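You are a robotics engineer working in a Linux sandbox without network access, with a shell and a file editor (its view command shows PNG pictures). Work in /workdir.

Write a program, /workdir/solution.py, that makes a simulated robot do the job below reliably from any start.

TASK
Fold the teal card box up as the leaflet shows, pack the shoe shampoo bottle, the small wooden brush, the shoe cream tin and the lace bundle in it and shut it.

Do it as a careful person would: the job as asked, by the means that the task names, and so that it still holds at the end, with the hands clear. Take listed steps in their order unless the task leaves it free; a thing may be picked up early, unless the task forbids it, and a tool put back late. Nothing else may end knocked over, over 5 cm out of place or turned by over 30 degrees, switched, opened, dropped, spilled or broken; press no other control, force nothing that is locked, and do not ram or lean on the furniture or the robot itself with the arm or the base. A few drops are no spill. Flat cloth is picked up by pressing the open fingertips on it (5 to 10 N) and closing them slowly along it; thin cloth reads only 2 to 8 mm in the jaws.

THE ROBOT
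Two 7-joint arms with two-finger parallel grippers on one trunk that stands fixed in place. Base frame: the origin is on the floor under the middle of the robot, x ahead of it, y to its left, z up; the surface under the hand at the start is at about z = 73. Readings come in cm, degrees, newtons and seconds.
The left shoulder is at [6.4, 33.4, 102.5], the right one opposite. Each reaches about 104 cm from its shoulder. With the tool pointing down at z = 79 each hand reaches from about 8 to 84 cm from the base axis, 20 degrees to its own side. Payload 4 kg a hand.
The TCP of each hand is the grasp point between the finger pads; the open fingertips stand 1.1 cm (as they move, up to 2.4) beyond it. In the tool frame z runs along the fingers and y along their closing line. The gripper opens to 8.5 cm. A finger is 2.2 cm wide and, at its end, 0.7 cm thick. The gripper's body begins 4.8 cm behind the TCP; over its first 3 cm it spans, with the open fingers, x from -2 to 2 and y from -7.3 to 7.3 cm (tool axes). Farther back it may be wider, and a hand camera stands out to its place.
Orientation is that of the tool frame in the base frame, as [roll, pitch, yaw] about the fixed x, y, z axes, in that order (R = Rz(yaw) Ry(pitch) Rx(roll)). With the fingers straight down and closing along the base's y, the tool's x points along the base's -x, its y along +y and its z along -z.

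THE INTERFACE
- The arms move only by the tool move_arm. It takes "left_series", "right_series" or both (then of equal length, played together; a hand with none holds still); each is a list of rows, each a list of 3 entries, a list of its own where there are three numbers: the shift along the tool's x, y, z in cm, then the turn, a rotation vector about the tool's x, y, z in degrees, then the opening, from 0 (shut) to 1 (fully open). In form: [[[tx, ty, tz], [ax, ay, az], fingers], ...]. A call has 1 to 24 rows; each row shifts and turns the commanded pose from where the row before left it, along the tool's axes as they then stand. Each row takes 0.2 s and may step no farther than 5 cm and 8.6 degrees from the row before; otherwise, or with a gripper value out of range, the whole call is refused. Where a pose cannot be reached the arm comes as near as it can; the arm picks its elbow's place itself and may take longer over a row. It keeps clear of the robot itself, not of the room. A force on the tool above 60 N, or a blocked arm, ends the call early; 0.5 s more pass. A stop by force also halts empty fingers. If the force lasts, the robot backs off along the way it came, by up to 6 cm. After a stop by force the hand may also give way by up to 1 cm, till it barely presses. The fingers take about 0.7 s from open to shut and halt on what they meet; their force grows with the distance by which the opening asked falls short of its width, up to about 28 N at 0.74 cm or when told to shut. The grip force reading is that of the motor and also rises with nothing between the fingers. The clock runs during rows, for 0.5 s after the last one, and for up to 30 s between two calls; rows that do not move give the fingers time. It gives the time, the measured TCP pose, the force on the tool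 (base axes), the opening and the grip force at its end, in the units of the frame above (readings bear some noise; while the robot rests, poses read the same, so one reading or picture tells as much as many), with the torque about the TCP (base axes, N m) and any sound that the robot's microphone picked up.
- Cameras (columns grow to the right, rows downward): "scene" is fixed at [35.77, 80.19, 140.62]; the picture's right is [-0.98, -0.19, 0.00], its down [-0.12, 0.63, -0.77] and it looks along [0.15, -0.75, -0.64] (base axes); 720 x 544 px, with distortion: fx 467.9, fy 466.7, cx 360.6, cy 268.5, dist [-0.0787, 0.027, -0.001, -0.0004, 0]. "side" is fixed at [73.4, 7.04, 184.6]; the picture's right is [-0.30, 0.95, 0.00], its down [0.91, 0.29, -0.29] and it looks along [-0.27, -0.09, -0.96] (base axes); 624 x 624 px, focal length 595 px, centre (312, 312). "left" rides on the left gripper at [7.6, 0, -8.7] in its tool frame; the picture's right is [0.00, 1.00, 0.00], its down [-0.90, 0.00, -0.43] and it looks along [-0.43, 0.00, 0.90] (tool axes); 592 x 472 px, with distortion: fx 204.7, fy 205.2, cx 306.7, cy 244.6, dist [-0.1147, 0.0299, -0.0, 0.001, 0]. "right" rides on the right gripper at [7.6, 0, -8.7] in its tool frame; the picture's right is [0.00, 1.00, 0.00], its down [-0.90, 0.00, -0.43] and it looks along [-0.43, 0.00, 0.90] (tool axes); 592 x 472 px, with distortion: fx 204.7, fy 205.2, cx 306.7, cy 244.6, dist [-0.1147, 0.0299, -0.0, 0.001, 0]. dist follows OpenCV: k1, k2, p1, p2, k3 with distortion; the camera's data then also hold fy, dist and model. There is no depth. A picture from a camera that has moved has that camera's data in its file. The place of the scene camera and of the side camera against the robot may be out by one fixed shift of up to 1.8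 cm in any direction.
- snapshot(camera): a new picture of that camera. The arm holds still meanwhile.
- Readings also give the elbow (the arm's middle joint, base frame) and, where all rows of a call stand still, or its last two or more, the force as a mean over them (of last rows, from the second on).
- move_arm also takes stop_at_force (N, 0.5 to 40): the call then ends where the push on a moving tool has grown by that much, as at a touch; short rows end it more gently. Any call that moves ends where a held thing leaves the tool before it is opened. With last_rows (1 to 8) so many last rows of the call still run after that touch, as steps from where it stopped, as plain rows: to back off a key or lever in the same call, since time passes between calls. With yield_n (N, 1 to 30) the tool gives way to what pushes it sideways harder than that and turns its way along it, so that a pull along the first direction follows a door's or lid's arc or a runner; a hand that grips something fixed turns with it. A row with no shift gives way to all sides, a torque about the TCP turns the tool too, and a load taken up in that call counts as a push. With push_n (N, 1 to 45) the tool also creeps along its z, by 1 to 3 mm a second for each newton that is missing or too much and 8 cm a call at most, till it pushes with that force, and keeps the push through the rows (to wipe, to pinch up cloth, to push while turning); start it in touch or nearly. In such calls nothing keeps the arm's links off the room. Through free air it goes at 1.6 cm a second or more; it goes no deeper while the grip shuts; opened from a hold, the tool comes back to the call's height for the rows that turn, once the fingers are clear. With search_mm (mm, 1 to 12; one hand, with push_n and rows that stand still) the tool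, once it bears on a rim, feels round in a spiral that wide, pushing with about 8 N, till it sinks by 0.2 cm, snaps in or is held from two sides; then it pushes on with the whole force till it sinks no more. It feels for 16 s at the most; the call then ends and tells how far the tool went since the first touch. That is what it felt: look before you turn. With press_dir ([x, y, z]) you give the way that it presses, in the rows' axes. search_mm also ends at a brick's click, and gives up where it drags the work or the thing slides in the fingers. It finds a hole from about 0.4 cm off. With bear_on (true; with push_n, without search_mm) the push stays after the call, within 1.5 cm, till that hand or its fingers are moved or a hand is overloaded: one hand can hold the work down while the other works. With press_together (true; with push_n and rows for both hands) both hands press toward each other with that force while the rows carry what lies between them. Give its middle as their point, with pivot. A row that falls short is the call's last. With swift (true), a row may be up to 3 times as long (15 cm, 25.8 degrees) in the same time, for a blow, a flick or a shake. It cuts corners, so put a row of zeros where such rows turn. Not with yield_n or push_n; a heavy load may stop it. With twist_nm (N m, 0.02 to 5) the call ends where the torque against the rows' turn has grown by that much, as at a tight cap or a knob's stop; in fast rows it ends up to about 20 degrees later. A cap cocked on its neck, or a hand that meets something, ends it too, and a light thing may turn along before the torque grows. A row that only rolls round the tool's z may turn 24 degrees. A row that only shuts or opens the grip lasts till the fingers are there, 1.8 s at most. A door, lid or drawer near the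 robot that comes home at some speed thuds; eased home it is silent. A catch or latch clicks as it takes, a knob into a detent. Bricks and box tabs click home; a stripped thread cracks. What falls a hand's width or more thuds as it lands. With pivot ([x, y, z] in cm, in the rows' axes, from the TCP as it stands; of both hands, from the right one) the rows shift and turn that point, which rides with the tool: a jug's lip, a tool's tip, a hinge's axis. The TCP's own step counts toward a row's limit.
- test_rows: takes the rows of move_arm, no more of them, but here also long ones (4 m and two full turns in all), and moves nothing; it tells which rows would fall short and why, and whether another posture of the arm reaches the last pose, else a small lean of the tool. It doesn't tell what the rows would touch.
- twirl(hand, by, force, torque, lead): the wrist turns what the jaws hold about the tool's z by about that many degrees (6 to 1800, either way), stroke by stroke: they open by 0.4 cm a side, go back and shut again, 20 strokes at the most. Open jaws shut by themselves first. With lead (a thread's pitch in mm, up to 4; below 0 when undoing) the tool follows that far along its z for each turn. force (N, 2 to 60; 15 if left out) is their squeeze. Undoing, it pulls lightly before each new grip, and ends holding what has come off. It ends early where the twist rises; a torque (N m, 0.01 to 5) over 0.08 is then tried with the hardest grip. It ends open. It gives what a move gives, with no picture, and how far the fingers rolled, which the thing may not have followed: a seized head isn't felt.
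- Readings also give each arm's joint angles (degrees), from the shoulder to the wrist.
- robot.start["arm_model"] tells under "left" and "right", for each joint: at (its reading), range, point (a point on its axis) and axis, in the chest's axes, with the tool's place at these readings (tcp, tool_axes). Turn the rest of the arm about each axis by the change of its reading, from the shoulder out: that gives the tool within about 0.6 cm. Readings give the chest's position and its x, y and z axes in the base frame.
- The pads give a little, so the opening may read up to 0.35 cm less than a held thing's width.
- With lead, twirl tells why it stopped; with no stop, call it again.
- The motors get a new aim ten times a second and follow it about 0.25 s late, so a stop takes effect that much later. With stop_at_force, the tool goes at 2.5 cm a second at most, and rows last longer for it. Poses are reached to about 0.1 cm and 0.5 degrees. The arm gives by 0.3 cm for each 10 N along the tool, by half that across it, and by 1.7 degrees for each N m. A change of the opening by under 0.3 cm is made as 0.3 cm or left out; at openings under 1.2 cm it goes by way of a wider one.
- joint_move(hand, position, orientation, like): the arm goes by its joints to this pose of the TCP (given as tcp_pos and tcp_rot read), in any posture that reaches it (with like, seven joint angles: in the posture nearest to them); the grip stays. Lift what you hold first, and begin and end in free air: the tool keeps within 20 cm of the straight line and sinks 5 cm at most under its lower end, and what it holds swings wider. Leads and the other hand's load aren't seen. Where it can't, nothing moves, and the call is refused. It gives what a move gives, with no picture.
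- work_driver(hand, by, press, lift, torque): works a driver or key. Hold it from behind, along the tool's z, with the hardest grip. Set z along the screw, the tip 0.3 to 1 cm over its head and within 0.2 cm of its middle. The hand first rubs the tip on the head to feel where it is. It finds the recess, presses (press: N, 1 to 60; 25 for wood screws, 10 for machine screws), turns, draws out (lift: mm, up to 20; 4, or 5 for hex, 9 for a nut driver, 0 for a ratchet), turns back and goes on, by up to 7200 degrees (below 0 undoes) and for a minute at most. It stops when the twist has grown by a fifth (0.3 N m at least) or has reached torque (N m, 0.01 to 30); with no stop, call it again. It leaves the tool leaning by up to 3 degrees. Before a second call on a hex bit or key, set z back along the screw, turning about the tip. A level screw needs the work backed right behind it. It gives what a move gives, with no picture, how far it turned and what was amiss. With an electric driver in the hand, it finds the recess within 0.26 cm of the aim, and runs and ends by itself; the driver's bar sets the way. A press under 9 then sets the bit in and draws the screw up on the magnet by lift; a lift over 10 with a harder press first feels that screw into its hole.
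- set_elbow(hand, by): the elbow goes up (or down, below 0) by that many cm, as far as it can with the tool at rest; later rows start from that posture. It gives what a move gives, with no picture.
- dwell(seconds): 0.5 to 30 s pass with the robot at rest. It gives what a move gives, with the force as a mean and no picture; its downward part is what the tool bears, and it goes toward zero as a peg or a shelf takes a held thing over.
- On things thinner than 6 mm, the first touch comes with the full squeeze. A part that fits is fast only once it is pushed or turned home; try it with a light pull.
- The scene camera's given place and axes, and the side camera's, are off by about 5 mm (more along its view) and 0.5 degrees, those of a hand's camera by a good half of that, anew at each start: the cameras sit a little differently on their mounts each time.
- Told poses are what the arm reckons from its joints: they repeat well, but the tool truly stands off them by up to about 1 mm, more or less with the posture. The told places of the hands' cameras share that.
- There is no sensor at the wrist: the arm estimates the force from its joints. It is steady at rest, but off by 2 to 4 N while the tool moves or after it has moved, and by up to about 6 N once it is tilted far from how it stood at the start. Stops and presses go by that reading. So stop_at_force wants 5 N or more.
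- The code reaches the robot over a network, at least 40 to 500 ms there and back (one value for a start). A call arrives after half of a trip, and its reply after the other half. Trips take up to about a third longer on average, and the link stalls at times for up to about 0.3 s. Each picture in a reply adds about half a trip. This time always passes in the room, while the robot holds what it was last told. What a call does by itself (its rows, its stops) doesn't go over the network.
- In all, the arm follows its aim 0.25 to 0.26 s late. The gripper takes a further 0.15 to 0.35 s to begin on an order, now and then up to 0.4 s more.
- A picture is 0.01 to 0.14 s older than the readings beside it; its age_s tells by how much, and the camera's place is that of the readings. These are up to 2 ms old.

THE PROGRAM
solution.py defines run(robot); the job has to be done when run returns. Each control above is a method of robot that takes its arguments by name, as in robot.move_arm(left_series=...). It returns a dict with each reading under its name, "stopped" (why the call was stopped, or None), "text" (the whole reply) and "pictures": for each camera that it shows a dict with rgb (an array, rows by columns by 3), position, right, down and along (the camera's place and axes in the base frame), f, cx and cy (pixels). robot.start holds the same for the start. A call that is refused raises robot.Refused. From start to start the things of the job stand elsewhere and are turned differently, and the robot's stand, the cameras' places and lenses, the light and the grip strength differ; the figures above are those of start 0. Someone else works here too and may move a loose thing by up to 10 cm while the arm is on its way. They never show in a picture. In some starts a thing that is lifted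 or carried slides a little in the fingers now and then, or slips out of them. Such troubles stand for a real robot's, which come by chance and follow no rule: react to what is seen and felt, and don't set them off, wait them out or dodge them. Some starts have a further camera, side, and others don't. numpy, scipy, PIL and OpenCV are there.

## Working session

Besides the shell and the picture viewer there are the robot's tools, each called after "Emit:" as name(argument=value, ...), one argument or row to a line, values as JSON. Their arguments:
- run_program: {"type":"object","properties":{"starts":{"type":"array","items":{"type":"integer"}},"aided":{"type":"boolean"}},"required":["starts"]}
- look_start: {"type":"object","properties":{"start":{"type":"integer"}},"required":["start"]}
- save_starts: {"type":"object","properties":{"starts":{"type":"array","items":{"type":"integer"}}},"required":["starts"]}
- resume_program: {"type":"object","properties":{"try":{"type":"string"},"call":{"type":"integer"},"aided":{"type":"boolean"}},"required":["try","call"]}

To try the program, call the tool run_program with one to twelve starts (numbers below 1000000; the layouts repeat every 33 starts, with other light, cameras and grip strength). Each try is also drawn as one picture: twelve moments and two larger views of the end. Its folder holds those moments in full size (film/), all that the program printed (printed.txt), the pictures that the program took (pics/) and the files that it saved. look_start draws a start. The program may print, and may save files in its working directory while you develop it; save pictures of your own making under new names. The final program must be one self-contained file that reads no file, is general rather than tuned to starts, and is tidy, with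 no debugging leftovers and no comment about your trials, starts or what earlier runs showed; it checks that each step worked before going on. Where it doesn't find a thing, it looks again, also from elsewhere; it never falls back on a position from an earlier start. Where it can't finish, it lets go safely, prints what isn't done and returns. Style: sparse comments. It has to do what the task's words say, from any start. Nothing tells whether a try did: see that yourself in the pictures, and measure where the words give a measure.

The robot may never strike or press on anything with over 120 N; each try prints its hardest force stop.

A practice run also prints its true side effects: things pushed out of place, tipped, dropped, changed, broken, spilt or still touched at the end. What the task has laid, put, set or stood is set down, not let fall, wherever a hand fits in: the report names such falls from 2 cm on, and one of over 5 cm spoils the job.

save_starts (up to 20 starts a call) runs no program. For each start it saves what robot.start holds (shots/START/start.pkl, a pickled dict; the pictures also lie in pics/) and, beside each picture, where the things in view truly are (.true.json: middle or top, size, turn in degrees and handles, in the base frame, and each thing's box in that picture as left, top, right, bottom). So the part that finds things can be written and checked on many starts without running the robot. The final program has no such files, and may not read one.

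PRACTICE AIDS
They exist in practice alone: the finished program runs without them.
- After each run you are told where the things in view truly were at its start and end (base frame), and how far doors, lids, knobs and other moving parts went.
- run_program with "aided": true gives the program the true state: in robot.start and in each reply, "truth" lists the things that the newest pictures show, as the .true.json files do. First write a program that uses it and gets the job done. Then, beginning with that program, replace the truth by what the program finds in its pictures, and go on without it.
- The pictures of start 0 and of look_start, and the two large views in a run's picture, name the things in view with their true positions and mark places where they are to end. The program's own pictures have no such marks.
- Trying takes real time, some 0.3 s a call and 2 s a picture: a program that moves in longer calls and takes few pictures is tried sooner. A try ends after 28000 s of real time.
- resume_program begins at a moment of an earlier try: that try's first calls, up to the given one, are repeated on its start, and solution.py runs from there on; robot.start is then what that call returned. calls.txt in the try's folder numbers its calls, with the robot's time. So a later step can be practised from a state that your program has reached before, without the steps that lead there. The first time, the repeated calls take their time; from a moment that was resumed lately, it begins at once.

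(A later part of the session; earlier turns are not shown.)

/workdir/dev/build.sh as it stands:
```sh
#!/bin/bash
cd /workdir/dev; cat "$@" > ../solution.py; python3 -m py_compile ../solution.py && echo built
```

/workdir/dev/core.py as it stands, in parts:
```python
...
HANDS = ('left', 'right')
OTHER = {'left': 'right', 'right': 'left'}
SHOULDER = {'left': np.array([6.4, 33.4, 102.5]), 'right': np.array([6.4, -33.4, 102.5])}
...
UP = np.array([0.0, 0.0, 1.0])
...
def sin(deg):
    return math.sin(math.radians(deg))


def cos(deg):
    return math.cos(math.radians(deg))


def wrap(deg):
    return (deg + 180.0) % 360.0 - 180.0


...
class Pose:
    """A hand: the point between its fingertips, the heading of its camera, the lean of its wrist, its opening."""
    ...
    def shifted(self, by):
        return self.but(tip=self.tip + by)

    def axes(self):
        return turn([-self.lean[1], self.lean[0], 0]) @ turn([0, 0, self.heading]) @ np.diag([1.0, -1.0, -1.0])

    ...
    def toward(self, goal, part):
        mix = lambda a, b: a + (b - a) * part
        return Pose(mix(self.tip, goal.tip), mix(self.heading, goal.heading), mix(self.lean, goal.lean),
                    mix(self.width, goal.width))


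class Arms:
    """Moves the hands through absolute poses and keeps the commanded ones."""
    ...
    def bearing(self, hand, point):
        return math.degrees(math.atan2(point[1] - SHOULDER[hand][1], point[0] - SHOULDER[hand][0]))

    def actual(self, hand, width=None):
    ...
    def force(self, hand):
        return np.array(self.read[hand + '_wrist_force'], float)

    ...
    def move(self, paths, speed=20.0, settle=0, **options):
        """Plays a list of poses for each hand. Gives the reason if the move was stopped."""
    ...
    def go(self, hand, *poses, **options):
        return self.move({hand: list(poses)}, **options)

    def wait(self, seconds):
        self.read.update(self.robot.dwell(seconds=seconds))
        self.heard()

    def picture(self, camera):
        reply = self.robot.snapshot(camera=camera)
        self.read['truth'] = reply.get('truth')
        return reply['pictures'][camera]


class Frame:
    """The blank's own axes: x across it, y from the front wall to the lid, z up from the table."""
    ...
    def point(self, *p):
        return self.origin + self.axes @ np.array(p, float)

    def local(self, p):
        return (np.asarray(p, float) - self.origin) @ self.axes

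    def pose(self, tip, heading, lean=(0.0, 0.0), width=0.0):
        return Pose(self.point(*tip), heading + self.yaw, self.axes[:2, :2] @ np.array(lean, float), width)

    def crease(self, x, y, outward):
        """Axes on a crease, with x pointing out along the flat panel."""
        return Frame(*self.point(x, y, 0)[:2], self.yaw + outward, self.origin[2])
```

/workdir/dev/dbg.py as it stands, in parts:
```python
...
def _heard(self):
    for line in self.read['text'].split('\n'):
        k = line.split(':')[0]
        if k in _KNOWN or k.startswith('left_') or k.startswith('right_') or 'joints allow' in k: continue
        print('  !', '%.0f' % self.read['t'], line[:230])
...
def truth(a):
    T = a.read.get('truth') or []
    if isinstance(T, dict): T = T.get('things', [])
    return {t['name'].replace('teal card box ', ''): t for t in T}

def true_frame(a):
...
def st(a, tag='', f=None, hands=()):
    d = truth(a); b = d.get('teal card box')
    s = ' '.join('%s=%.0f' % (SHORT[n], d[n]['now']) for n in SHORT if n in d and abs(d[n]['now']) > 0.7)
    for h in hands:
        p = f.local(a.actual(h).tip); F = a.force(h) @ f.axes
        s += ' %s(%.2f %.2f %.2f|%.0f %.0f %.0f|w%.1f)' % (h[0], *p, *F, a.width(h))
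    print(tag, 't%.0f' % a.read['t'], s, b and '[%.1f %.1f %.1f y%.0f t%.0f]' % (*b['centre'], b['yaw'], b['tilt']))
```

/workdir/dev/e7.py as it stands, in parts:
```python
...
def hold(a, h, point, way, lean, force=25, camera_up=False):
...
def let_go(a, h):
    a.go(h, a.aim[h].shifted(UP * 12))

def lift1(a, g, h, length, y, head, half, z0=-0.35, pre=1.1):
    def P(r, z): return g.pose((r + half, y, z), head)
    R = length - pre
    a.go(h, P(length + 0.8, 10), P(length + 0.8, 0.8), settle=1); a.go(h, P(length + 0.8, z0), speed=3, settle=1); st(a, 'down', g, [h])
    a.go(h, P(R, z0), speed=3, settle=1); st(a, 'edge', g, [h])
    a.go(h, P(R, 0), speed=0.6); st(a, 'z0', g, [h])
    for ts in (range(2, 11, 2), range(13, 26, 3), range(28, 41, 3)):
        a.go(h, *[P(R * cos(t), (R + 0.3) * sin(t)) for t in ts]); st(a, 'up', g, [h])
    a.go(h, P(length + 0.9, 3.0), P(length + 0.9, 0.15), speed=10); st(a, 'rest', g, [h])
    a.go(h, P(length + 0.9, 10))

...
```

Emit:
run_program(
  starts=[1],
  aided=true,
)

```text
start 1: the program ran to its end; ended at 93 s after 44 calls; force stops 0; side effects: none; picture: runs/019_start1/film.png
truly, at the start (base frame, cm): teal card box middle [63.1, 17.9, 73.1], turned 28.0 degrees; shoe shampoo bottle middle [57.8, -14.7, 74.4], turned 73.0 degrees; teal card box inside top [63.0, 18.0, 73.3], turned 28.0 degrees; small wooden brush middle [64.1, -16.7, 74.5], turned 68.0 degrees; shoe cream tin middle [70.7, -19.0, 74.4], turned 71.0 degrees; lace bundle middle [77.3, -21.2, 74.3], turned 75.0 degrees; teal card box left back ear middle [46.0, 22.1, 73.1], turned to 0.0 degrees (shut 90.0, open 0.0); teal card box left side middle [51.6, 11.7, 73.1], turned to 0.0 degrees (shut 90.0, open 0.0);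 teal card box back wall middle [57.4, 28.5, 73.1], turned to -0.0 degrees (shut 90.0, open 0.0); cream goods tray middle [67.3, -17.8, 73.6], turned 71.0 degrees; teal card box left lid wing middle [41.2, 33.4, 73.1], turned to 0.0 degrees (shut 90.0, open 0.0); teal card box left front ear middle [57.1, 1.4, 73.1], turned to -0.0 degrees (shut 90.0, open 0.0); teal card box lid middle [51.9, 38.7, 73.1], turned to -0.0 degrees (shut 90.0, open 0.0); teal card box front wall middle [68.8, 7.2, 73.1], turned to -0.0 degrees (shut 90.0, open 0.0); teal card box right back ear middle [69.0, 34.4, 73.1], turned to 0.0 degrees (shut 90.0, open 0.0); teal card box wall top middle [70.3, 4.4, 73.1], turned to 0.0 degrees (shut 90.0, open 0.0)
truly, at the end (base frame, cm): teal card box middle [59.6, 19.4, 73.2], turned 7.0 degrees; shoe shampoo bottle middle [57.8, -14.7, 74.4], turned 73.0 degrees; teal card box inside top [59.5, 19.5, 73.3], turned 7.0 degrees; small wooden brush middle [64.1, -16.7, 74.5], turned 68.0 degrees; shoe cream tin middle [70.7, -19.0, 74.4], turned 71.0 degrees; lace bundle middle [77.3, -21.2, 74.3], turned 75.0 degrees; teal card box left side middle [46.7, 17.8, 73.8], turned to 13.2 degrees (shut 90.0, open 0.0); teal card box front wall middle [61.0, 7.4, 73.2], turned to 0.0 degrees (shut 90.0, open 0.0); teal card box left back ear middle [45.3, 29.5, 73.8], turned to 0.0 degrees (shut 90.0, open 0.0); teal card box right side middle [72.5, 20.9, 73.2], turned to 0.0 degrees (shut 90.0, open 0.0); teal card box left front ear middle [48.1, 6.1, 73.8], turned to 0.0 degrees (shut 90.0, open 0.0); teal card box wall top middle [61.4, 4.2, 73.2], turned to -0.1 degrees (shut 90.0, open 0.0); teal card box right front ear middle [73.9, 9.3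, 73.2], turned to 0.0 degrees (shut 90.0, open 0.0); teal card box back wall middle [58.1, 31.3, 73.2], turned to 0.0 degrees (shut 90.0, open 0.0); teal card box inner wall middle [61.8, 1.0, 73.2], turned to 0.0 degrees (shut 90.0, open 0.0); teal card box right back ear middle [71.1, 32.6, 73.2], turned to 0.0 degrees (shut 90.0, open 0.0)
truly, parts that move: teal card box left back ear turns from 90 (shut) to 0 (open) degrees: 0 at the start, 0 to 0 on the way, 0 at the end; teal card box left side turns from 90 (shut) to 0 (open) degrees: 0 at the start, 0 to 36.1 on the way, 13.2 at the end; teal card box back wall turns from 90 (shut) to 0 (open) degrees: -0 at the start, -0 to -0 on the way, 0 at the end; teal card box left lid wing turns from 90 (shut) to 0 (open) degrees: 0 at the start, 0 to 0.1 on the way, 0.1 at the end; teal card box left front ear turns from 90 (shut) to 0 (open) degrees: -0 at the start, -0 to -0 on the way, 0 at the end; teal card box lid turns from 90 (shut) to 0 (open) degrees: -0 at the start, -0 to -0 on the way, -0 at the end; teal card box front wall turns from 90 (shut) to 0 (open) degrees: -0 at the start, -0 to -0 on the way, 0 at the end; teal card box right back ear turns from 90 (shut) to 0 (open) degrees: 0 at the start, 0 to 0 on the way, 0 at the end
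press t11  l(0.02 25.99 0.27|-5 1 23|w0.0) r(0.02 -17.98 0.48|-5 0 15|w0.0) [63.1 17.9 73.2 y28 t0]
turned t15  l(-0.05 25.63 0.27|-7 -6 23|w0.0) r(0.72 -18.00 0.49|7 -1 11|w0.0) [60.4 18.8 73.2 y17 t0]
ratio z -0.8 16 [np.float64(0.76), np.float64(0.57)]
press t19  l(0.02 26.02 0.30|-1 -1 7|w0.0) r(-0.05 -18.03 0.35|-2 -0 6|w0.0) [60.3 18.8 73.2 y17 t0]
turned t23  l(0.33 26.03 0.31|4 -0 6|w0.0) r(-0.12 -18.04 0.35|-2 1 6|w0.0) [60.1 19.1 73.2 y19 t0]
ratio z 0.0 16 [np.float64(0.59), np.float64(0.7)]
press t27  l(0.03 26.00 0.28|-2 -0 13|w0.0) r(-0.11 -17.93 0.32|-2 -1 11|w0.0) [60.1 19.1 73.2 y19 t0]
turned t37  l(-0.03 26.09 0.30|-4 -1 12|w0.0) r(0.26 -17.98 0.35|5 0 6|w0.0) [59.3 19.0 73.2 y6 t0]
ratio z -0.4 40 [np.float64(0.83), np.float64(0.56)]
hold t49  r(-3.45 -0.89 0.90|-4 -6 21|w0.0) [59.4 19.1 73.1 y6 t0]
down t54  l(7.81 1.55 0.03|1 0 5|w0.0) [59.4 19.1 73.1 y6 t0]
edge t56  l(6.68 1.92 0.09|15 1 -0|w0.0) [59.1 19.2 73.1 y7 t0]
z0 t57 RS=3 l(6.66 1.93 0.38|15 2 -0|w0.0) [59.1 19.2 73.1 y7 t0]
up t59 RS=11 l(6.57 1.90 1.15|16 1 -1|w0.0) [59.1 19.2 73.1 y7 t0]
up t61  l(5.38 1.52 2.19|2 -1 -0|w0.0) [59.1 19.2 73.1 y7 t0]
up t62  l(4.72 1.55 3.25|2 -0 0|w0.0) [59.1 19.2 73.1 y7 t0]
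rest t64  l(7.84 1.55 0.22|2 -0 1|w0.0) [59.1 19.2 73.1 y7 t0]
hold t74  r(3.55 -0.95 0.90|-4 -4 19|w0.0) [59.1 19.3 73.1 y7 t0]
down t79  l(7.57 -1.49 -0.43|-1 -0 2|w0.0) [59.2 19.3 73.1 y7 t0]
edge t81  l(6.26 -1.59 -0.46|8 0 2|w0.0) [59.6 19.4 73.1 y7 t0]
z0 t82 LS=2 l(6.17 -1.64 -0.26|6 1 -1|w0.0) [59.7 19.4 73.1 y7 t0]
up t84 LS=10 l(6.07 -1.66 0.52|5 2 -3|w0.0) [59.7 19.4 73.1 y7 t0]
up t86 LS=22 l(5.75 -1.66 1.77|6 -0 -2|w0.0) [59.7 19.4 73.1 y7 t0]
up t88 LS=36 l(5.11 -1.64 2.97|6 -1 -1|w0.0) [59.7 19.4 73.1 y7 t0]
rest t90 LS=13 l(7.64 -1.48 0.19|-1 1 0|w0.0) [59.7 19.4 73.1 y7 t0]
```

```bash
cd /workdir
python3 - <<'E'
s=open('/workdir/dev/e7.py').read()
s=s[:s.index('def lift1')]
s+='''
def lift1(a, g, h, name, length, y, mode, z0=-0.7, pre=0.9, roll=1.0):
    head, half = {'narrow': (0, 1.1), 'wide': (90, 0.55)}[mode]
    if abs(wrap(g.yaw + head - a.bearing(h, g.origin))) > 110: head += 180
    def P(r, z, lam=0): return g.pose((r + half * cos(lam), y, z + half * sin(lam)), head, (-lam, 0))
    R = length - pre
    log = []
    def note():
        p = a.actual(h); lam = -(p.lean @ g.axes[:2, 0]); q = g.local(p.tip); F = a.force(h) @ g.axes
        d = truth(a); th = sum(d[n]['now'] for n in name if n in d)
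        log.append('%.1f:%.2f(%.0f)' % (th, (0.15 + length * sin(th) + 0.15 * cos(th) - (q[2] - half * sin(lam))) / cos(th), math.hypot(F[0], F[2])))
    a.go(h, P(length + 0.8, 10), P(length + 0.8, 0.8), settle=1); a.picture(h); a.go(h, P(length + 0.8, z0), speed=3, settle=1); note()
    a.go(h, P(R, z0), speed=3, settle=1); note()
    a.go(h, P(R, 0), speed=1.2); note()
    for t in range(3, 34, 3):
        a.go(h, P(R * cos(t), R * sin(t), t * roll)); note()
    print(name, mode, z0, pre, roll, ' '.join(log))
    a.go(h, P(length + 0.9, 3.0), P(length + 0.9, 10))

def run(robot):
    a = Arms(robot)
    for s, name, mode, roll in ((1, 'right side', 'narrow', 1), (-1, 'left side', 'wide', 0)):
        f = true_frame(a)
        hold(a, 'right', f.point(-s * 3.5, -1, 0), -90 + f.yaw, 35)
        lift1(a, f.crease(s * 10.15, 0, 90 - s * 90), 'left', [name], 5.8, s * 1.5, mode, roll=roll)
        let_go(a, 'right')
    for s, name, mode, roll in ((1, 'right lid wing', 'narrow', 0), (-1, 'left lid wing', 'wide', 0.6)):
        f = true_frame(a)
        hold(a, 'right', f.point(-s * 3.5, 23, 0), -90 + f.yaw, 35)
        lift1(a, f.crease(s * 9.7, 25, 90 - s * 90), 'left', [name], 5.1, 0, mode, roll=roll)
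        let_go(a, 'right')
    f = true_frame(a)
    hold(a, 'right', f.point(0, 18, 0), -90 + f.yaw, 35)
    lift1(a, f.crease(0, 32.25, 90), 'left', ['lid flap'], 5.35, 0, 'narrow', roll=0.0, pre=0.6)
    let_go(a, 'right')
'''
open('/workdir/dev/e8.py','w').write(s)
E
dev/build.sh core.py dbg.py e8.py
```

```text
built
```

Emit:
run_program(
  starts=[0],
  aided=true,
)

```text
start 0: the program ran to its end; ended at 169 s after 117 calls; force stops 0; side effects: none; picture: runs/020_start0/film.png
truly, at the start (base frame, cm): teal card box middle [47.5, 11.0, 73.1], turned -22.0 degrees; shoe shampoo bottle middle [39.4, -45.2, 74.4], turned 124.0 degrees; teal card box inside top [47.6, 11.2, 73.3], turned -22.0 degrees; small wooden brush middle [44.9, -41.6, 74.5], turned 119.0 degrees; shoe cream tin middle [50.8, -37.8, 74.4], turned 122.0 degrees; lace bundle middle [56.6, -34.1, 74.3], turned 126.0 degrees; teal card box front wall middle [43.0, -0.2, 73.1], turned to -0.0 degrees (shut 90.0, open 0.0); teal card box wall top middle [41.8, -3.2, 73.1], turned to -0.0 degrees (shut 90.0, open 0.0); teal card box left front ear middle [31.0, 5.1, 73.1], turned to -0.0 degrees (shut 90.0, open 0.0); teal card box inner wall middle [40.6, -6.1, 73.1], turned to 0.0 degrees (shut 90.0, open 0.0); cream goods tray middle [47.8, -39.8, 73.6], turned 122.0 degrees; teal card box left side middle [35.5, 16.0, 73.1], turned to 0.0 degrees (shut 90.0, open 0.0); teal card box right front ear middle [55.2, -4.8, 73.1], turned to -0.0 degrees (shut 90.0, open 0.0); teal card box right side middle [59.6, 6.1, 73.1], turned to 0.0 degrees (shut 90.0, open 0.0); teal card box back wall middle [52.1, 22.2, 73.1], turned to -0.0 degrees (shut 90.0, open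 0.0); teal card box left back ear middle [39.9, 26.8, 73.1], turned to 0.0 degrees (shut 90.0, open 0.0)
truly, at the end (base frame, cm): teal card box middle [47.5, 11.9, 73.2], turned -23.0 degrees; shoe shampoo bottle middle [39.4, -45.2, 74.4], turned 124.0 degrees; teal card box inside top [47.6, 12.1, 73.3], turned -23.0 degrees; small wooden brush middle [44.9, -41.6, 74.5], turned 119.0 degrees; shoe cream tin middle [50.8, -37.8, 74.4], turned 122.0 degrees; lace bundle middle [56.6, -34.1, 74.3], turned 126.0 degrees; teal card box lid flap middle [61.1, 43.9, 73.2], turned to 0.3 degrees (shut 90.0, open 0.0); teal card box back wall middle [52.3, 23.0, 73.2], turned to -0.0 degrees (shut 90.0, open 0.0); teal card box lid middle [56.8, 33.6, 73.1], turned to 0.0 degrees (shut 90.0, open 0.0); teal card box right back ear middle [64.1, 17.6, 73.2], turned to 0.0 degrees (shut 90.0, open 0.0); teal card box right lid wing middle [67.9, 29.3, 73.2], turned to 0.1 degrees (shut 90.0, open 0.0); teal card box left back ear middle [40.1, 27.8, 73.2], turned to 0.0 degrees (shut 90.0, open 0.0); teal card box left lid wing middle [45.9, 38.7, 73.2], turned to 0.4 degrees (shut 90.0, open 0.0); teal card box right side middle [59.6, 6.8, 73.2], turned to 0.0 degrees (shut 90.0, open 0.0); teal card box left side middle [35.5, 17.0, 73.2], turned to 0.0 degrees (shut 90.0, open 0.0); teal card box front wall middle [42.8, 0.8, 73.2], turned to 0.0 degrees (shut 90.0, open 0.0)
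truly, parts that move: teal card box front wall turns from 90 (shut) to 0 (open) degrees: -0 at the start, -0 to -0 on the way, 0 at the end; teal card box wall top turns from 90 (shut) to 0 (open) degrees: -0 at the start, -0 to -0 on the way, -0 at the end; teal card box left front ear turns from 90 (shut) to 0 (open) degrees: -0 at the start, -0 to -0 on the way, 0 at the end; teal card box inner wall turns from 90 (shut) to 0 (open) degrees: 0 at the start, 0 to 0 on the way, -0 at the end; teal card box left side turns from 90 (shut) to 0 (open) degrees: 0 at the start, 0 to 13.3 on the way, 0 at the end; teal card box right front ear turns from 90 (shut) to 0 (open) degrees: -0 at the start, -0 to -0 on the way, 0 at the end; teal card box right side turns from 90 (shut) to 0 (open) degrees: 0 at the start, 0 to 0 on the way, 0 at the end; teal card box back wall turns from 90 (shut) to 0 (open) degrees: -0 at the start, -0 to -0 on the way, -0 at the end
  ! 4 right hand out of reach, approached as far as the arm can: row 15 (row 15: the arm would meet the other arm; short by 1.8 cm and 2.0 degrees)
  ! 5 right hand out of reach, approached as far as the arm can: row 1 (row 1: the arm would meet the other arm; short by 0.8 cm and 0.0 degrees)
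  ! 6 right hand out of reach, approached as far as the arm can: row 1 (row 1: the arm would meet the other arm; short by 0.8 cm and 0.0 degrees)
  ! 7 right hand out of reach, approached as far as the arm can: row 1 (row 1: the arm would meet the other arm; short by 0.8 cm and 0.0 degrees)
['right side'] narrow -0.7 0.9 1 0.0:0.24(12) 0.0:0.27(10) 0.0:0.28(3) 0.0:0.09(2) 0.0:-0.19(2) 0.0:-0.39(2) 0.0:-0.71(0) 0.0:-0.93(1) 0.0:-1.20(0) 0.0:-1.46(0) 0.0:-1.73(1) 0.0:-1.91(1) 0.0:-2.22(1) 0.0:-2.40(1)
['left side'] wide -0.7 0.9 0 0.0:0.29(22) 0.0:0.27(28) 0.0:0.28(11) 0.8:0.27(7) 2.7:0.28(7) 5.7:0.29(7) 7.3:0.28(8) 9.7:0.25(8) 11.5:0.22(8) 13.3:0.16(9) 0.0:-1.62(1) 0.0:-1.85(2) 0.0:-2.11(2) 0.0:-2.39(1)
  ! 65 left hand out of reach, approached as far as the arm can: row 2 (row 2: the arm would meet the other arm; short by 1.9 cm and 4.0 degrees)
  ! 66 left hand out of reach, approached as far as the arm can: row 1 (row 1: the arm would meet the other arm; short by 0.5 cm and 1.0 degrees)
  ! 67 left hand out of reach, approached as far as the arm can: row 1 (row 1: the arm would meet the other arm; short by 0.6 cm and 1.0 degrees)
['right lid wing'] narrow -0.7 0.9 0 0.0:-9.63(1) 0.0:-9.64(1) 0.0:-9.63(1) 0.0:-9.64(1) 0.0:-9.64(1) 0.0:-9.63(1) 0.0:-9.64(1) 0.0:-9.63(1) 0.0:-9.64(1) 0.0:-9.63(1) 0.0:-9.64(1) 0.0:-9.63(1) 0.0:-9.63(1) 0.0:-9.63(1)
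  ! 113 left hand out of reach, approached as far as the arm can: row 1 (row 1: the arm would meet the other arm; short by 2.6 cm and 0.0 degrees)
['left lid wing'] wide -0.7 0.9 0.6 0.0:0.25(19) 0.0:0.26(26) 0.0:0.25(9) 0.6:0.25(5) 2.2:0.27(5) 4.6:0.26(5) 6.9:0.18(5) 0.4:-0.68(1) 0.4:-0.91(1) 0.4:-1.03(2) 0.4:-1.29(2) 0.4:-1.50(2) 0.4:-1.62(2) 0.4:-1.85(1)
['lid flap'] narrow -0.7 0.6 0.0 0.0:0.26(17) 0.0:0.25(14) 0.1:0.26(7) 1.1:0.27(6) 4.2:0.29(6) 6.0:0.25(7) 0.3:-0.53(0) 0.3:-0.80(1) 0.3:-1.02(2) 0.3:-1.26(2) 0.3:-1.48(2) 0.3:-1.73(2) 0.3:-1.95(2) 0.3:-2.11(1)
```

```bash
cd /workdir
python3 - <<'E'
s=open('/workdir/dev/e7.py').read()
s=s[:s.index('def lift1')]
s+='''
def lift1(a, g, h, holdargs, name, length, y, step, z0=-0.5, pre=1.2, roll=0.0):
    head, half = 90, 0.55
    if abs(wrap(g.yaw + head - 90)) > 90: head += 180
    if abs(wrap(g.yaw - 90)) < 45 or abs(wrap(g.yaw + 90)) < 45:
        head = 90 if abs(wrap(g.yaw + 90)) < 90 else -90
    def P(r, z, lam=0): return g.pose((r + half * cos(lam), y, z + half * abs(sin(lam))), head, (-lam, 0))
    R = length - pre
    log = []
    def note():
        p = a.actual(h); lam = -(p.lean @ g.axes[:2, 0]); q = g.local(p.tip); F = a.force(h) @ g.axes
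        d = truth(a); th = sum(d[n]['now'] for n in name if n in d)
        log.append('%.1f:%.2f(%.0f,%.0f)' % (th, (0.15 + length * sin(th) + 0.15 * cos(th) - (q[2] - half * abs(sin(lam)))) / cos(th), F[0], F[2]))
    a.go(h, P(length + 0.8, 14)); a.picture(h)
    hold(a, OTHER[h], *holdargs)
    a.go(h, P(length + 0.8, 0.8), settle=1); a.go(h, P(length + 0.8, z0), speed=3)
    a.go(h, P(R, z0), speed=3, settle=1); note()
    a.go(h, P(R, 0), *[P(R * cos(t), R * sin(t) * 1.1, t * roll) for t in range(step, 41, step)]); note()
    a.wait(1); note(); a.wait(1); note()
    print(name, step, z0, pre, roll, ' '.join(log))
    a.move({h: [P(length + 0.9, 4.0), P(length + 0.9, 14)], OTHER[h]: [a.aim[OTHER[h]].shifted(UP * 6), a.aim[OTHER[h]].shifted([-3, -18, 12])]})

def run(robot):
    a = Arms(robot)
    a.move({'left': [Pose((45, 30, 95), 90)], 'right': [Pose((45, -25, 95), 90)]})
    for s, name, step, roll in ((1, 'right side', 13, 0), (-1, 'left side', 5, 0)):
        f = true_frame(a)
        lift1(a, f.crease(s * 10.15, 0, 90 - s * 90), 'left', (f.point(-s * 3.5, -1, 0), -90 + f.yaw, 35), [name], 5.8, s * 1.5, step, roll=roll)
    for s, name, step, roll in ((1, 'right lid wing', 8, -0.5), (-1, 'left lid wing', 13, 0)):
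        f = true_frame(a)
        lift1(a, f.crease(s * 9.7, 25, 90 - s * 90), 'left', (f.point(-s * 3.5, 23, 0), -90 + f.yaw, 35), [name], 5.1, 0, step, roll=roll)
    f = true_frame(a)
    lift1(a, f.crease(0, 32.25, 90), 'left', (f.point(0, 18, 0), -90 + f.yaw, 35), ['lid flap'], 5.35, 0, 8)
    a.move({'left': [Pose((55, 30, 95), 90)], 'right': [Pose((45, -15, 95), 90)]})
    f = true_frame(a)
    lift1(a, f.crease(0, -15.3, -90), 'right', (f.point(0, -2, 0), 90 + f.yaw, 25), ['inner wall', 'wall top', 'front wall'], 6.05, 0, 8)
'''
open('/workdir/dev/e8.py','w').write(s)
E
dev/build.sh core.py dbg.py e8.py
```

```text
built
```

Emit:
run_program(
  starts=[0],
  aided=true,
)

```text
start 0: the program ran to its end; ended at 153 s after 80 calls; force stops 1, the hardest at 63 N; side effects: none; picture: runs/021_start0/film.png
truly, at the start (base frame, cm): teal card box middle [47.5, 11.0, 73.1], turned -22.0 degrees; shoe shampoo bottle middle [39.4, -45.2, 74.4], turned 124.0 degrees; teal card box inside top [47.6, 11.2, 73.3], turned -22.0 degrees; small wooden brush middle [44.9, -41.6, 74.5], turned 119.0 degrees; shoe cream tin middle [50.8, -37.8, 74.4], turned 122.0 degrees; lace bundle middle [56.6, -34.1, 74.3], turned 126.0 degrees; teal card box front wall middle [43.0, -0.2, 73.1], turned to -0.0 degrees (shut 90.0, open 0.0); teal card box wall top middle [41.8, -3.2, 73.1], turned to -0.0 degrees (shut 90.0, open 0.0); teal card box left front ear middle [31.0, 5.1, 73.1], turned to -0.0 degrees (shut 90.0, open 0.0); teal card box inner wall middle [40.6, -6.1, 73.1], turned to 0.0 degrees (shut 90.0, open 0.0); cream goods tray middle [47.8, -39.8, 73.6], turned 122.0 degrees; teal card box left side middle [35.5, 16.0, 73.1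], turned to 0.0 degrees (shut 90.0, open 0.0); teal card box right front ear middle [55.2, -4.8, 73.1], turned to -0.0 degrees (shut 90.0, open 0.0); teal card box right side middle [59.6, 6.1, 73.1], turned to 0.0 degrees (shut 90.0, open 0.0); teal card box back wall middle [52.1, 22.2, 73.1], turned to -0.0 degrees (shut 90.0, open 0.0); teal card box left back ear middle [39.9, 26.8, 73.1], turned to 0.0 degrees (shut 90.0, open 0.0)
truly, at the end (base frame, cm): teal card box middle [48.1, 11.4, 73.2], turned -23.0 degrees; shoe shampoo bottle middle [39.4, -45.2, 74.4], turned 124.0 degrees; teal card box inside top [48.2, 11.6, 73.3], turned -23.0 degrees; small wooden brush middle [44.9, -41.6, 74.5], turned 119.0 degrees; shoe cream tin middle [50.8, -37.8, 74.4], turned 122.0 degrees; lace bundle middle [56.6, -34.1, 74.3], turned 126.0 degrees; teal card box inner wall middle [40.9, -5.6, 73.2], turned to -0.0 degrees (shut 90.0, open 0.0); teal card box wall top middle [42.1, -2.7, 73.2], turned to -0.0 degrees (shut 90.0, open 0.0); teal card box front wall middle [43.4, 0.3, 73.2], turned to 0.0 degrees (shut 90.0, open 0.0); teal card box right front ear middle [55.5, -4.5, 73.9], turned to 0.0 degrees (shut 90.0, open 0.0); teal card box left front ear middle [31.5, 5.6, 73.2], turned to 0.0 degrees (shut 90.0, open 0.0); teal card box right side middle [60.0, 6.3, 73.9], turned to 15.4 degrees (shut 90.0, open 0.0); teal card box left side middle [36.1, 16.5, 73.2], turned to 0.2 degrees (shut 90.0, open 0.0); teal card box back wall middle [52.8, 22.5, 73.1], turned to -0.0 degrees (shut 90.0, open 0.0); teal card box right back ear middle [64.6, 17.2, 73.9], turned to 0.0 degrees (shut 90.0, open 0.0); cream goods tray middle [47.8, -39.8, 73.6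], turned 122.0 degrees
truly, parts that move: teal card box front wall turns from 90 (shut) to 0 (open) degrees: -0 at the start, -0 to -0 on the way, 0 at the end; teal card box wall top turns from 90 (shut) to 0 (open) degrees: -0 at the start, -0 to -0 on the way, -0 at the end; teal card box left front ear turns from 90 (shut) to 0 (open) degrees: -0 at the start, -0 to -0 on the way, 0 at the end; teal card box inner wall turns from 90 (shut) to 0 (open) degrees: 0 at the start, 0 to 0 on the way, -0 at the end; teal card box left side turns from 90 (shut) to 0 (open) degrees: 0 at the start, 0 to 0.2 on the way, 0.2 at the end; teal card box right front ear turns from 90 (shut) to 0 (open) degrees: -0 at the start, -0 to -0 on the way, 0 at the end; teal card box right side turns from 90 (shut) to 0 (open) degrees: 0 at the start, 0 to 36 on the way, 15.4 at the end; teal card box back wall turns from 90 (shut) to 0 (open) degrees: -0 at the start, -0 to -0 on the way, -0 at the end
['right side'] 13 -0.5 1.2 0 0.0:0.24(14,1) 36.0:0.22(10,-0) 36.0:0.22(10,-0) 36.0:0.22(10,0)
['left side'] 5 -0.5 1.2 0 0.0:0.27(20,21) 0.1:-2.99(-1,-1) 0.1:-2.99(-1,-1) 0.1:-2.99(-1,-1)
['right lid wing'] 8 -0.5 1.2 -0.5 0.0:0.24(12,1) 4.5:-1.91(1,-1) 4.5:-1.94(1,-2) 4.5:-1.94(1,-2)
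  ! 93 stops so far: 1, the hardest at 63 N
  ! 93 stopped in row 4 (left hand): the force on the tool passed its limit at 63 N (the readings are from after the stop); the commanded pose is now the measured one
  ! 94 stops so far: 1, the hardest at 63 N
  ! 96 stops so far: 1, the hardest at 63 N
  ! 97 stops so far: 1, the hardest at 63 N
['left lid wing'] 13 -0.5 1.2 0 0.1:0.27(3,7) 1.0:-2.27(-0,-1) 1.0:-2.25(-0,-1) 1.0:-2.25(-0,-1)
  ! 100 stops so far: 1, the hardest at 63 N
  ! 103 stops so far: 1, the hardest at 63 N
  ! 107 stops so far: 1, the hardest at 63 N
  ! 108 stops so far: 1, the hardest at 63 N
  ! 110 stops so far: 1, the hardest at 63 N
  ! 112 stops so far: 1, the hardest at 63 N
  ! 113 stops so far: 1, the hardest at 63 N
  ! 114 stops so far: 1, the hardest at 63 N
  ! 116 stops so far: 1, the hardest at 63 N
  ! 118 stops so far: 1, the hardest at 63 N
  ! 120 stops so far: 1, the hardest at 63 N
  ! 121 stops so far: 1, the hardest at 63 N
['lid flap'] 8 -0.5 1.2 0.0 0.0:0.24(10,4) 38.3:0.60(7,0) 38.7:0.60(7,0) 38.7:0.60(7,0)
  ! 124 stops so far: 1, the hardest at 63 N
  ! 130 stops so far: 1, the hardest at 63 N
  ! 131 stops so far: 1, the hardest at 63 N
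  ! 136 stops so far: 1, the hardest at 63 N
  ! 138 stops so far: 1, the hardest at 63 N
  ! 140 stops so far: 1, the hardest at 63 N
  ! 141 stops so far: 1, the hardest at 63 N
  ! 143 stops so far: 1, the hardest at 63 N
  ! 144 stops so far: 1, the hardest at 63 N
  ! 146 stops so far: 1, the hardest at 63 N
  ! 148 stops so far: 1, the hardest at 63 N
  ! 149 stops so far: 1, the hardest at 63 N
  ! 151 stops so far: 1, the hardest at 63 N
['inner wall', 'wall top', 'front wall'] 8 -0.5 1.2 0.0 0.0:-0.36(0,-1) 0.0:-4.27(1,0) 0.0:-4.29(0,-0) 0.0:-4.29(0,-0)
  ! 153 stops so far: 1, the hardest at 63 N
```

```bash
cd /workdir
sed -i "s/if k in _KNOWN or/if k in _KNOWN or k == 'stops so far' or/" dev/dbg.py
python3 - <<'E'
s=open('/workdir/dev/e7.py').read()
s=s[:s.index('def lift1')]
s+='''
def lift1(a, g, h, holdargs, name, length, y, pre=1.8, top=36):
    head, half = 90, 0.55
    if abs(wrap(g.yaw + head - 90)) > 90: head += 180
    if abs(wrap(g.yaw - 90)) < 45 or abs(wrap(g.yaw + 90)) < 45:
        head = 90 if abs(wrap(g.yaw + 90)) < 90 else -90
    def P(r, z): return g.pose((r + half, y, z), head, (2, 0))
    R = length - pre
    log = []
    def note():
        p = a.actual(h); q = g.local(p.tip); F = a.force(h) @ g.axes
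        d = truth(a); th = [d[n]['now'] for n in name if n in d]
        log.append('%s:r%.2f z%.2f(%.0f,%.0f)' % ('/'.join('%.0f' % t for t in th), q[0] - half, q[2], F[0], F[2]))
    a.go(h, P(length + 0.6, 14)); a.picture(h)
    hold(a, OTHER[h], *holdargs, force=32)
    c = cos(g.yaw - a.bearing(h, g.origin))
    a.go(h, P(length + 0.6, 0.8), settle=1); a.go(h, P(length + 0.6, -0.2), speed=3); note()
    z1 = min(-0.1, -0.15 - 0.45 * c)
    a.go(h, P(length, -0.12 - 0.1 * max(c, 0)), P(R, z1), speed=2, settle=1); note()
    a.go(h, P(R, z1 + 0.7), speed=0.6); note()
    lag = 0.7 + z1
    a.go(h, *[P(length * cos(t) - pre * cos(t), lag + (length - 0.8) * (sin(t) - sin(4))) for t in range(6, 15, 2)]); note()
    a.go(h, *[P(length * cos(t) - pre * cos(t) * np.interp(t, [14, 36], [1, 0.7]), lag + (length - 0.8) * (sin(t) - sin(4))) for t in range(18, top + 1, 3)]); note()
    print(name[0], 'c%.1f' % c, ' '.join(log), 'hold %.0f' % a.force(OTHER[h])[2])
    a.go(h, a.aim[h].shifted(g.axes[:, 0] * 2.5))
    a.move({h: [a.aim[h].shifted(UP * 10)], OTHER[h]: [a.aim[OTHER[h]].shifted(UP * 6), a.aim[OTHER[h]].shifted([-3, -18, 12])]})

def run(robot):
    a = Arms(robot)
    a.move({'left': [Pose((45, 30, 95), 90)], 'right': [Pose((45, -25, 95), 90)]})
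    for s, name in ((1, 'right side'), (-1, 'left side')):
        f = true_frame(a)
        lift1(a, f.crease(s * 10.15, 0, 90 - s * 90), 'left', (f.point(0, -1, 0), -90 + f.yaw, 35), [name], 5.8, s * 1.0)
    for s, name in ((1, 'right lid wing'), (-1, 'left lid wing')):
        f = true_frame(a)
        lift1(a, f.crease(s * 9.7, 25, 90 - s * 90), 'left', (f.point(0, 23.5, 0), -90 + f.yaw, 35), [name], 5.1, 0)
    f = true_frame(a)
    lift1(a, f.crease(0, 32.25, 90), 'left', (f.point(0, 24, 0), -90 + f.yaw, 35), ['lid flap'], 5.35, 0)
'''
open('/workdir/dev/e8.py','w').write(s)
E
dev/build.sh core.py dbg.py e8.py
```

```text
built
```

Emit:
run_program(
  starts=[0],
  aided=true,
)

```text
start 0: the program ran to its end; ended at 134 s after 71 calls; force stops 0; side effects: none; picture: runs/022_start0/film.png
truly, at the start (base frame, cm): teal card box middle [47.5, 11.0, 73.1], turned -22.0 degrees; shoe shampoo bottle middle [39.4, -45.2, 74.4], turned 124.0 degrees; teal card box inside top [47.6, 11.2, 73.3], turned -22.0 degrees; small wooden brush middle [44.9, -41.6, 74.5], turned 119.0 degrees; shoe cream tin middle [50.8, -37.8, 74.4], turned 122.0 degrees; lace bundle middle [56.6, -34.1, 74.3], turned 126.0 degrees; teal card box front wall middle [43.0, -0.2, 73.1], turned to -0.0 degrees (shut 90.0, open 0.0); teal card box wall top middle [41.8, -3.2, 73.1], turned to -0.0 degrees (shut 90.0, open 0.0); teal card box left front ear middle [31.0, 5.1, 73.1], turned to -0.0 degrees (shut 90.0, open 0.0); teal card box inner wall middle [40.6, -6.1, 73.1], turned to 0.0 degrees (shut 90.0, open 0.0); cream goods tray middle [47.8, -39.8, 73.6], turned 122.0 degrees; teal card box left side middle [35.5, 16.0, 73.1], turned to 0.0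 degrees (shut 90.0, open 0.0); teal card box right front ear middle [55.2, -4.8, 73.1], turned to -0.0 degrees (shut 90.0, open 0.0); teal card box right side middle [59.6, 6.1, 73.1], turned to 0.0 degrees (shut 90.0, open 0.0); teal card box back wall middle [52.1, 22.2, 73.1], turned to -0.0 degrees (shut 90.0, open 0.0); teal card box left back ear middle [39.9, 26.8, 73.1], turned to 0.0 degrees (shut 90.0, open 0.0)
truly, at the end (base frame, cm): teal card box middle [48.0, 11.9, 73.2], turned -22.0 degrees; shoe shampoo bottle middle [39.4, -45.2, 74.4], turned 124.0 degrees; teal card box inside top [48.0, 12.1, 73.3], turned -22.0 degrees; small wooden brush middle [44.9, -41.6, 74.5], turned 119.0 degrees; shoe cream tin middle [50.8, -37.8, 74.4], turned 122.0 degrees; lace bundle middle [56.6, -34.1, 74.3], turned 126.0 degrees; teal card box back wall middle [52.5, 23.1, 73.2], turned to -0.0 degrees (shut 90.0, open 0.0); teal card box lid flap middle [61.0, 44.0, 73.8], turned to 14.5 degrees (shut 90.0, open 0.0); teal card box right side middle [60.1, 7.0, 73.6], turned to 8.8 degrees (shut 90.0, open 0.0); teal card box right back ear middle [64.5, 17.9, 73.6], turned to 0.1 degrees (shut 90.0, open 0.0); teal card box front wall middle [43.4, 0.7, 73.2], turned to 0.0 degrees (shut 90.0, open 0.0); teal card box lid middle [56.9, 33.8, 73.1], turned to 0.0 degrees (shut 90.0, open 0.0); teal card box left side middle [35.9, 16.8, 73.3], turned to 2.0 degrees (shut 90.0, open 0.0); teal card box left back ear middle [40.3, 27.7, 73.3], turned to 0.1 degrees (shut 90.0, open 0.0); teal card box right front ear middle [55.6, -3.9, 73.6], turned to 0.1 degrees (shut 90.0, open 0.0); teal card box wall top middle [42.2, -2.3, 73.2], turned to -0.0 degrees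 (shut 90.0, open 0.0)
truly, parts that move: teal card box front wall turns from 90 (shut) to 0 (open) degrees: -0 at the start, -0 to -0 on the way, 0 at the end; teal card box wall top turns from 90 (shut) to 0 (open) degrees: -0 at the start, -0 to -0 on the way, -0 at the end; teal card box left front ear turns from 90 (shut) to 0 (open) degrees: -0 at the start, -0 to -0 on the way, 0 at the end; teal card box inner wall turns from 90 (shut) to 0 (open) degrees: 0 at the start, 0 to 0 on the way, -0 at the end; teal card box left side turns from 90 (shut) to 0 (open) degrees: 0 at the start, 0 to 11.9 on the way, 2 at the end; teal card box right front ear turns from 90 (shut) to 0 (open) degrees: -0 at the start, -0 to 0.1 on the way, 0.1 at the end; teal card box right side turns from 90 (shut) to 0 (open) degrees: 0 at the start, 0 to 29.9 on the way, 8.8 at the end; teal card box back wall turns from 90 (shut) to 0 (open) degrees: -0 at the start, -0 to -0 on the way, -0 at the end
right side c1.0 0:r6.43 z0.05(1,2) -0:r5.04 z0.05(17,1) 5:r4.93 z0.51(16,-2) 13:r4.77 z1.35(15,-2) 30:r4.19 z2.93(9,-1) hold 30
left side c-1.0 0:r6.37 z0.05(-1,9) -0:r5.24 z0.03(16,10) 4:r4.84 z0.41(9,-1) 12:r4.70 z1.23(10,-3) 2:r3.66 z3.24(0,-1) hold 27
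right lid wing c0.9 0:r5.74 z0.04(-0,2) 0:r4.38 z0.09(17,2) 6:r4.27 z0.55(15,-1) 14:r4.13 z1.26(15,-2) 8:r3.17 z2.43(1,-1) hold 23
left lid wing c-0.9 0:r5.67 z0.05(-1,7) -0:r4.21 z0.07(16,10) 4:r4.08 z0.36(12,0) 12:r3.96 z1.09(11,-2) 1:r3.09 z2.88(0,-1) hold 21
lid flap c0.5 0:r5.98 z0.07(-0,3) 0:r5.21 z0.07(21,-0) 8:r5.13 z0.77(18,-2) 18:r4.93 z1.60(17,0) 39:r4.15 z3.15(10,2) hold 26
```

```bash
cd /workdir
cat > dev/e9.py <<'E'

def presser(point, way, lean, camera_up=True, width=0.0):
    return Pose(point + UP * 1.1 * sin(lean), way + (180 if camera_up else 0), (lean * cos(way), lean * sin(way)), width)

def lean_needed(hand, point):
    d = np.linalg.norm(SHOULDER[hand][:2] - point[:2])
    return math.degrees(math.asin(np.clip((d - 68) / 33.4, 0, 0.75)))

def drag(a, f, g):
    A = abs(wrap(g.yaw)) < 90
    spots = {'left': (0, 26 if A else -18), 'right': (0, -18 if A else 26)}
    far = max(np.linalg.norm(g.point(*s, 0) - f.point(*s, 0)) for s in spots.values())
    part = min(1, 12 / far)
    g = Frame(*(f.origin + (g.origin - f.origin) * part)[:2], f.yaw + wrap(g.yaw - f.yaw) * part, f.origin[2])
    P = {}
    for h, s in spots.items():
        d = g.point(*s, 0) - f.point(*s, 0)
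        p0 = f.point(*s, 0) - f.axes[:, 0] * 0.3 * (d @ f.axes[:, 0]); p1 = p0 + d * 1.45
        lean = max(lean_needed(h, p0), lean_needed(h, p1))
        P[h] = [presser(p, a.bearing(h, p0) + 180, lean) for p in (p0, p1)]
    a.move({h: [P[h][0].shifted(UP * 8), P[h][0].shifted(UP * 1.2)] for h in HANDS})
    a.move({h: [P[h][0].shifted(UP * -0.1)] for h in HANDS}, speed=3, settle=1)
    n = int(4 + far * part * 1.2)
    a.move({h: [P[h][0].toward(P[h][1], k / n).shifted(UP * -0.1) for k in range(1, n + 1)] for h in HANDS}, settle=1); st(a, 'dragged', g, HANDS)
    a.move({h: [a.aim[h].shifted(UP * 8)] for h in HANDS})

def hold(a, h, point, way, lean, force=25, camera_up=False):
    P = lambda z: presser(point + UP * z, way, lean, camera_up)
    a.go(h, P(12), P(1.3), settle=1)
    free = a.force(h)[2]; z = 0.3 - 0.035 * force
    for i in range(3):
        a.go(h, P(z), speed=4, settle=1)
        miss = force - (a.force(h)[2] - free)
        if miss < 4: break
        z -= 0.045 * miss

def let_go(a, h):
    a.go(h, a.aim[h].shifted(UP * 12))

def pry(a, g, h, length, y, head, top=38):
    def P(r, z): return g.pose((r + 0.55, y, z), head, (2, 0))
    c = cos(g.yaw - a.bearing(h, g.origin))
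    a.go(h, P(length + 0.6, 8), P(length + 0.6, 0.8), settle=1); a.go(h, P(length + 0.6, -0.2), speed=3)
    pre, z = 1.9, min(-0.1, -0.15 - 0.45 * c)
    a.go(h, P(length, -0.12 - 0.1 * max(c, 0)), P(length - pre, z), speed=2)
    z += 0.5
    a.go(h, P(length - pre, z), speed=0.6, settle=1)
    for i in range(2):
        st(a, 'edge', g, [h])
        miss = 18 - a.force(h) @ g.axes[:, 0]
        if miss < 2: break
        pre += 0.12 * miss; z -= 0.022 * c * miss
        a.go(h, P(length - pre, z), speed=2, settle=1)
    a.go(h, *[P(length * cos(t) - pre, z + (length - 0.5) * (sin(t) - sin(3))) for t in range(5, top + 1, 3)]); st(a, 'up', g, [h])
    a.go(h, P(length + 1.2, 3.5), speed=8)

def stand(a, g, h, length, y, head):
    def P(r, z, w=6.5, lean=5): return g.pose((r - w / 2, y, z + w / 2 * sin(lean)), head, (lean, 0), w)
    a.go(h, P(length + 1.0, 6), settle=3); a.go(h, P(length + 1.0, 0.2), speed=10); st(a, 'rest', g, [h])
    k = length / 5.8
    a.go(h, *[P(r * k, z * k) for r, z in ((4.7, 0.2), (4.5, 1.0), (4.2, 1.7), (3.8, 2.3), (3.2, 2.8), (2.4, 3.1))], speed=2.5); st(a, 'up2', g, [h])
    a.go(h, P(1.0, 3.5 * k, 3, 0), P(0.15, 3.6 * k, 0, 0), speed=3, settle=3); st(a, 'pinch', g, [h])

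def bend_over(a, g, h, length, y, head, top, seconds=10):
    def P(r, z, w=2.5): return g.pose((r - w / 2, y, z), head, (0, 0), w)
    R = length - 0.7
    a.go(h, P(0.6, length * 0.62), settle=2)
    def Q(t): return P(R * cos(t) + 0.15 * sin(t), 0.15 + R * sin(t) - 0.15 * cos(t))
    a.go(h, *[Q(t) for t in list(range(90, top, 6)) + [top]], settle=1); st(a, 'over', g, [h])
    a.wait(seconds)
    a.go(h, *[Q(t) for t in range(top, 80, -10)], P(2.2, R), P(2.2, 10)); st(a, 'rest', g, [h])

def fold_ear(a, f, h, s, e, top=150, side=84):
    u = np.array([s * cos(side), 0, sin(side)]); n = np.array([-s * sin(side), 0, cos(side)])
    away = a.bearing(h, f.point(s * 10, e * 9, 0))
    head = min((0, 180), key=lambda d: abs(wrap(f.yaw + 90 + d + s * e * top / 2 - away))) + 90
    def P(phi, w, up=3.2, t=4.3, off=0):
        p = np.array([s * 10.15, e * 8.82, 0.15]) + u * up + t * (cos(phi) * np.array([0, e, 0]) + sin(phi) * n) - n * off
        return f.pose(p, head + s * e * phi, (s * (90 - side), 0), w)
    a.go(h, P(0, 5, 10, off=0.8), P(0, 5, off=0.8)); a.go(h, P(0, 0), speed=2, settle=4)
    a.go(h, *[P(p, 0) for p in range(6, top + 1, 6)], settle=1)
    a.wait(5)
    a.go(h, *[P(p, 0) for p in range(top - 6, 83, -6)])
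    a.go(h, P(84, 3), settle=3); a.go(h, P(84, 3, 10)); st(a, 'ear', f, [h])

def first(a):
    goal = Frame(56.5, 19, 0, 73)
    for i in range(4):
        f = true_frame(a)
        if abs(wrap(f.yaw - goal.yaw)) < 2.5 and np.linalg.norm(f.origin - goal.origin) < 1: break
        drag(a, f, goal)
    a.picture('side')
    for s in (1, -1):
        f = true_frame(a)
        g = f.crease(s * 10.15, 0, 90 - s * 90)
        a.go('left', g.pose((6.5, 0, 14), s * 90))
        hold(a, 'right', f.point(0, -1, 0), -90, 35, 32); st(a, 'hold', f, ['right'])
        pry(a, g, 'left', 5.8, s * 1.0, s * 90)
        g = true_frame(a).crease(s * 10.15, 0, 90 - s * 90)
        stand(a, g, 'left', 5.8, s * 1.0, s * 90)
        bend_over(a, g, 'left', 5.8, s * 1.0, s * 90, 135)
        a.go('right', a.aim['right'].shifted([0, -8, 12]))
    for s in (1, -1):
        f = true_frame(a)
        hold(a, 'right', f.point(-s * 6, -19, 0), -90, 35, 15)
        for e in (1, -1):
            fold_ear(a, true_frame(a), 'left', s, e)
        let_go(a, 'right')
    a.picture('side'); st(a, 'end')
E
cat > dev/r.py <<'E'

def run(robot):
    first(Arms(robot))
E
dev/build.sh core.py dbg.py e9.py r.py
```

```text
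built
```

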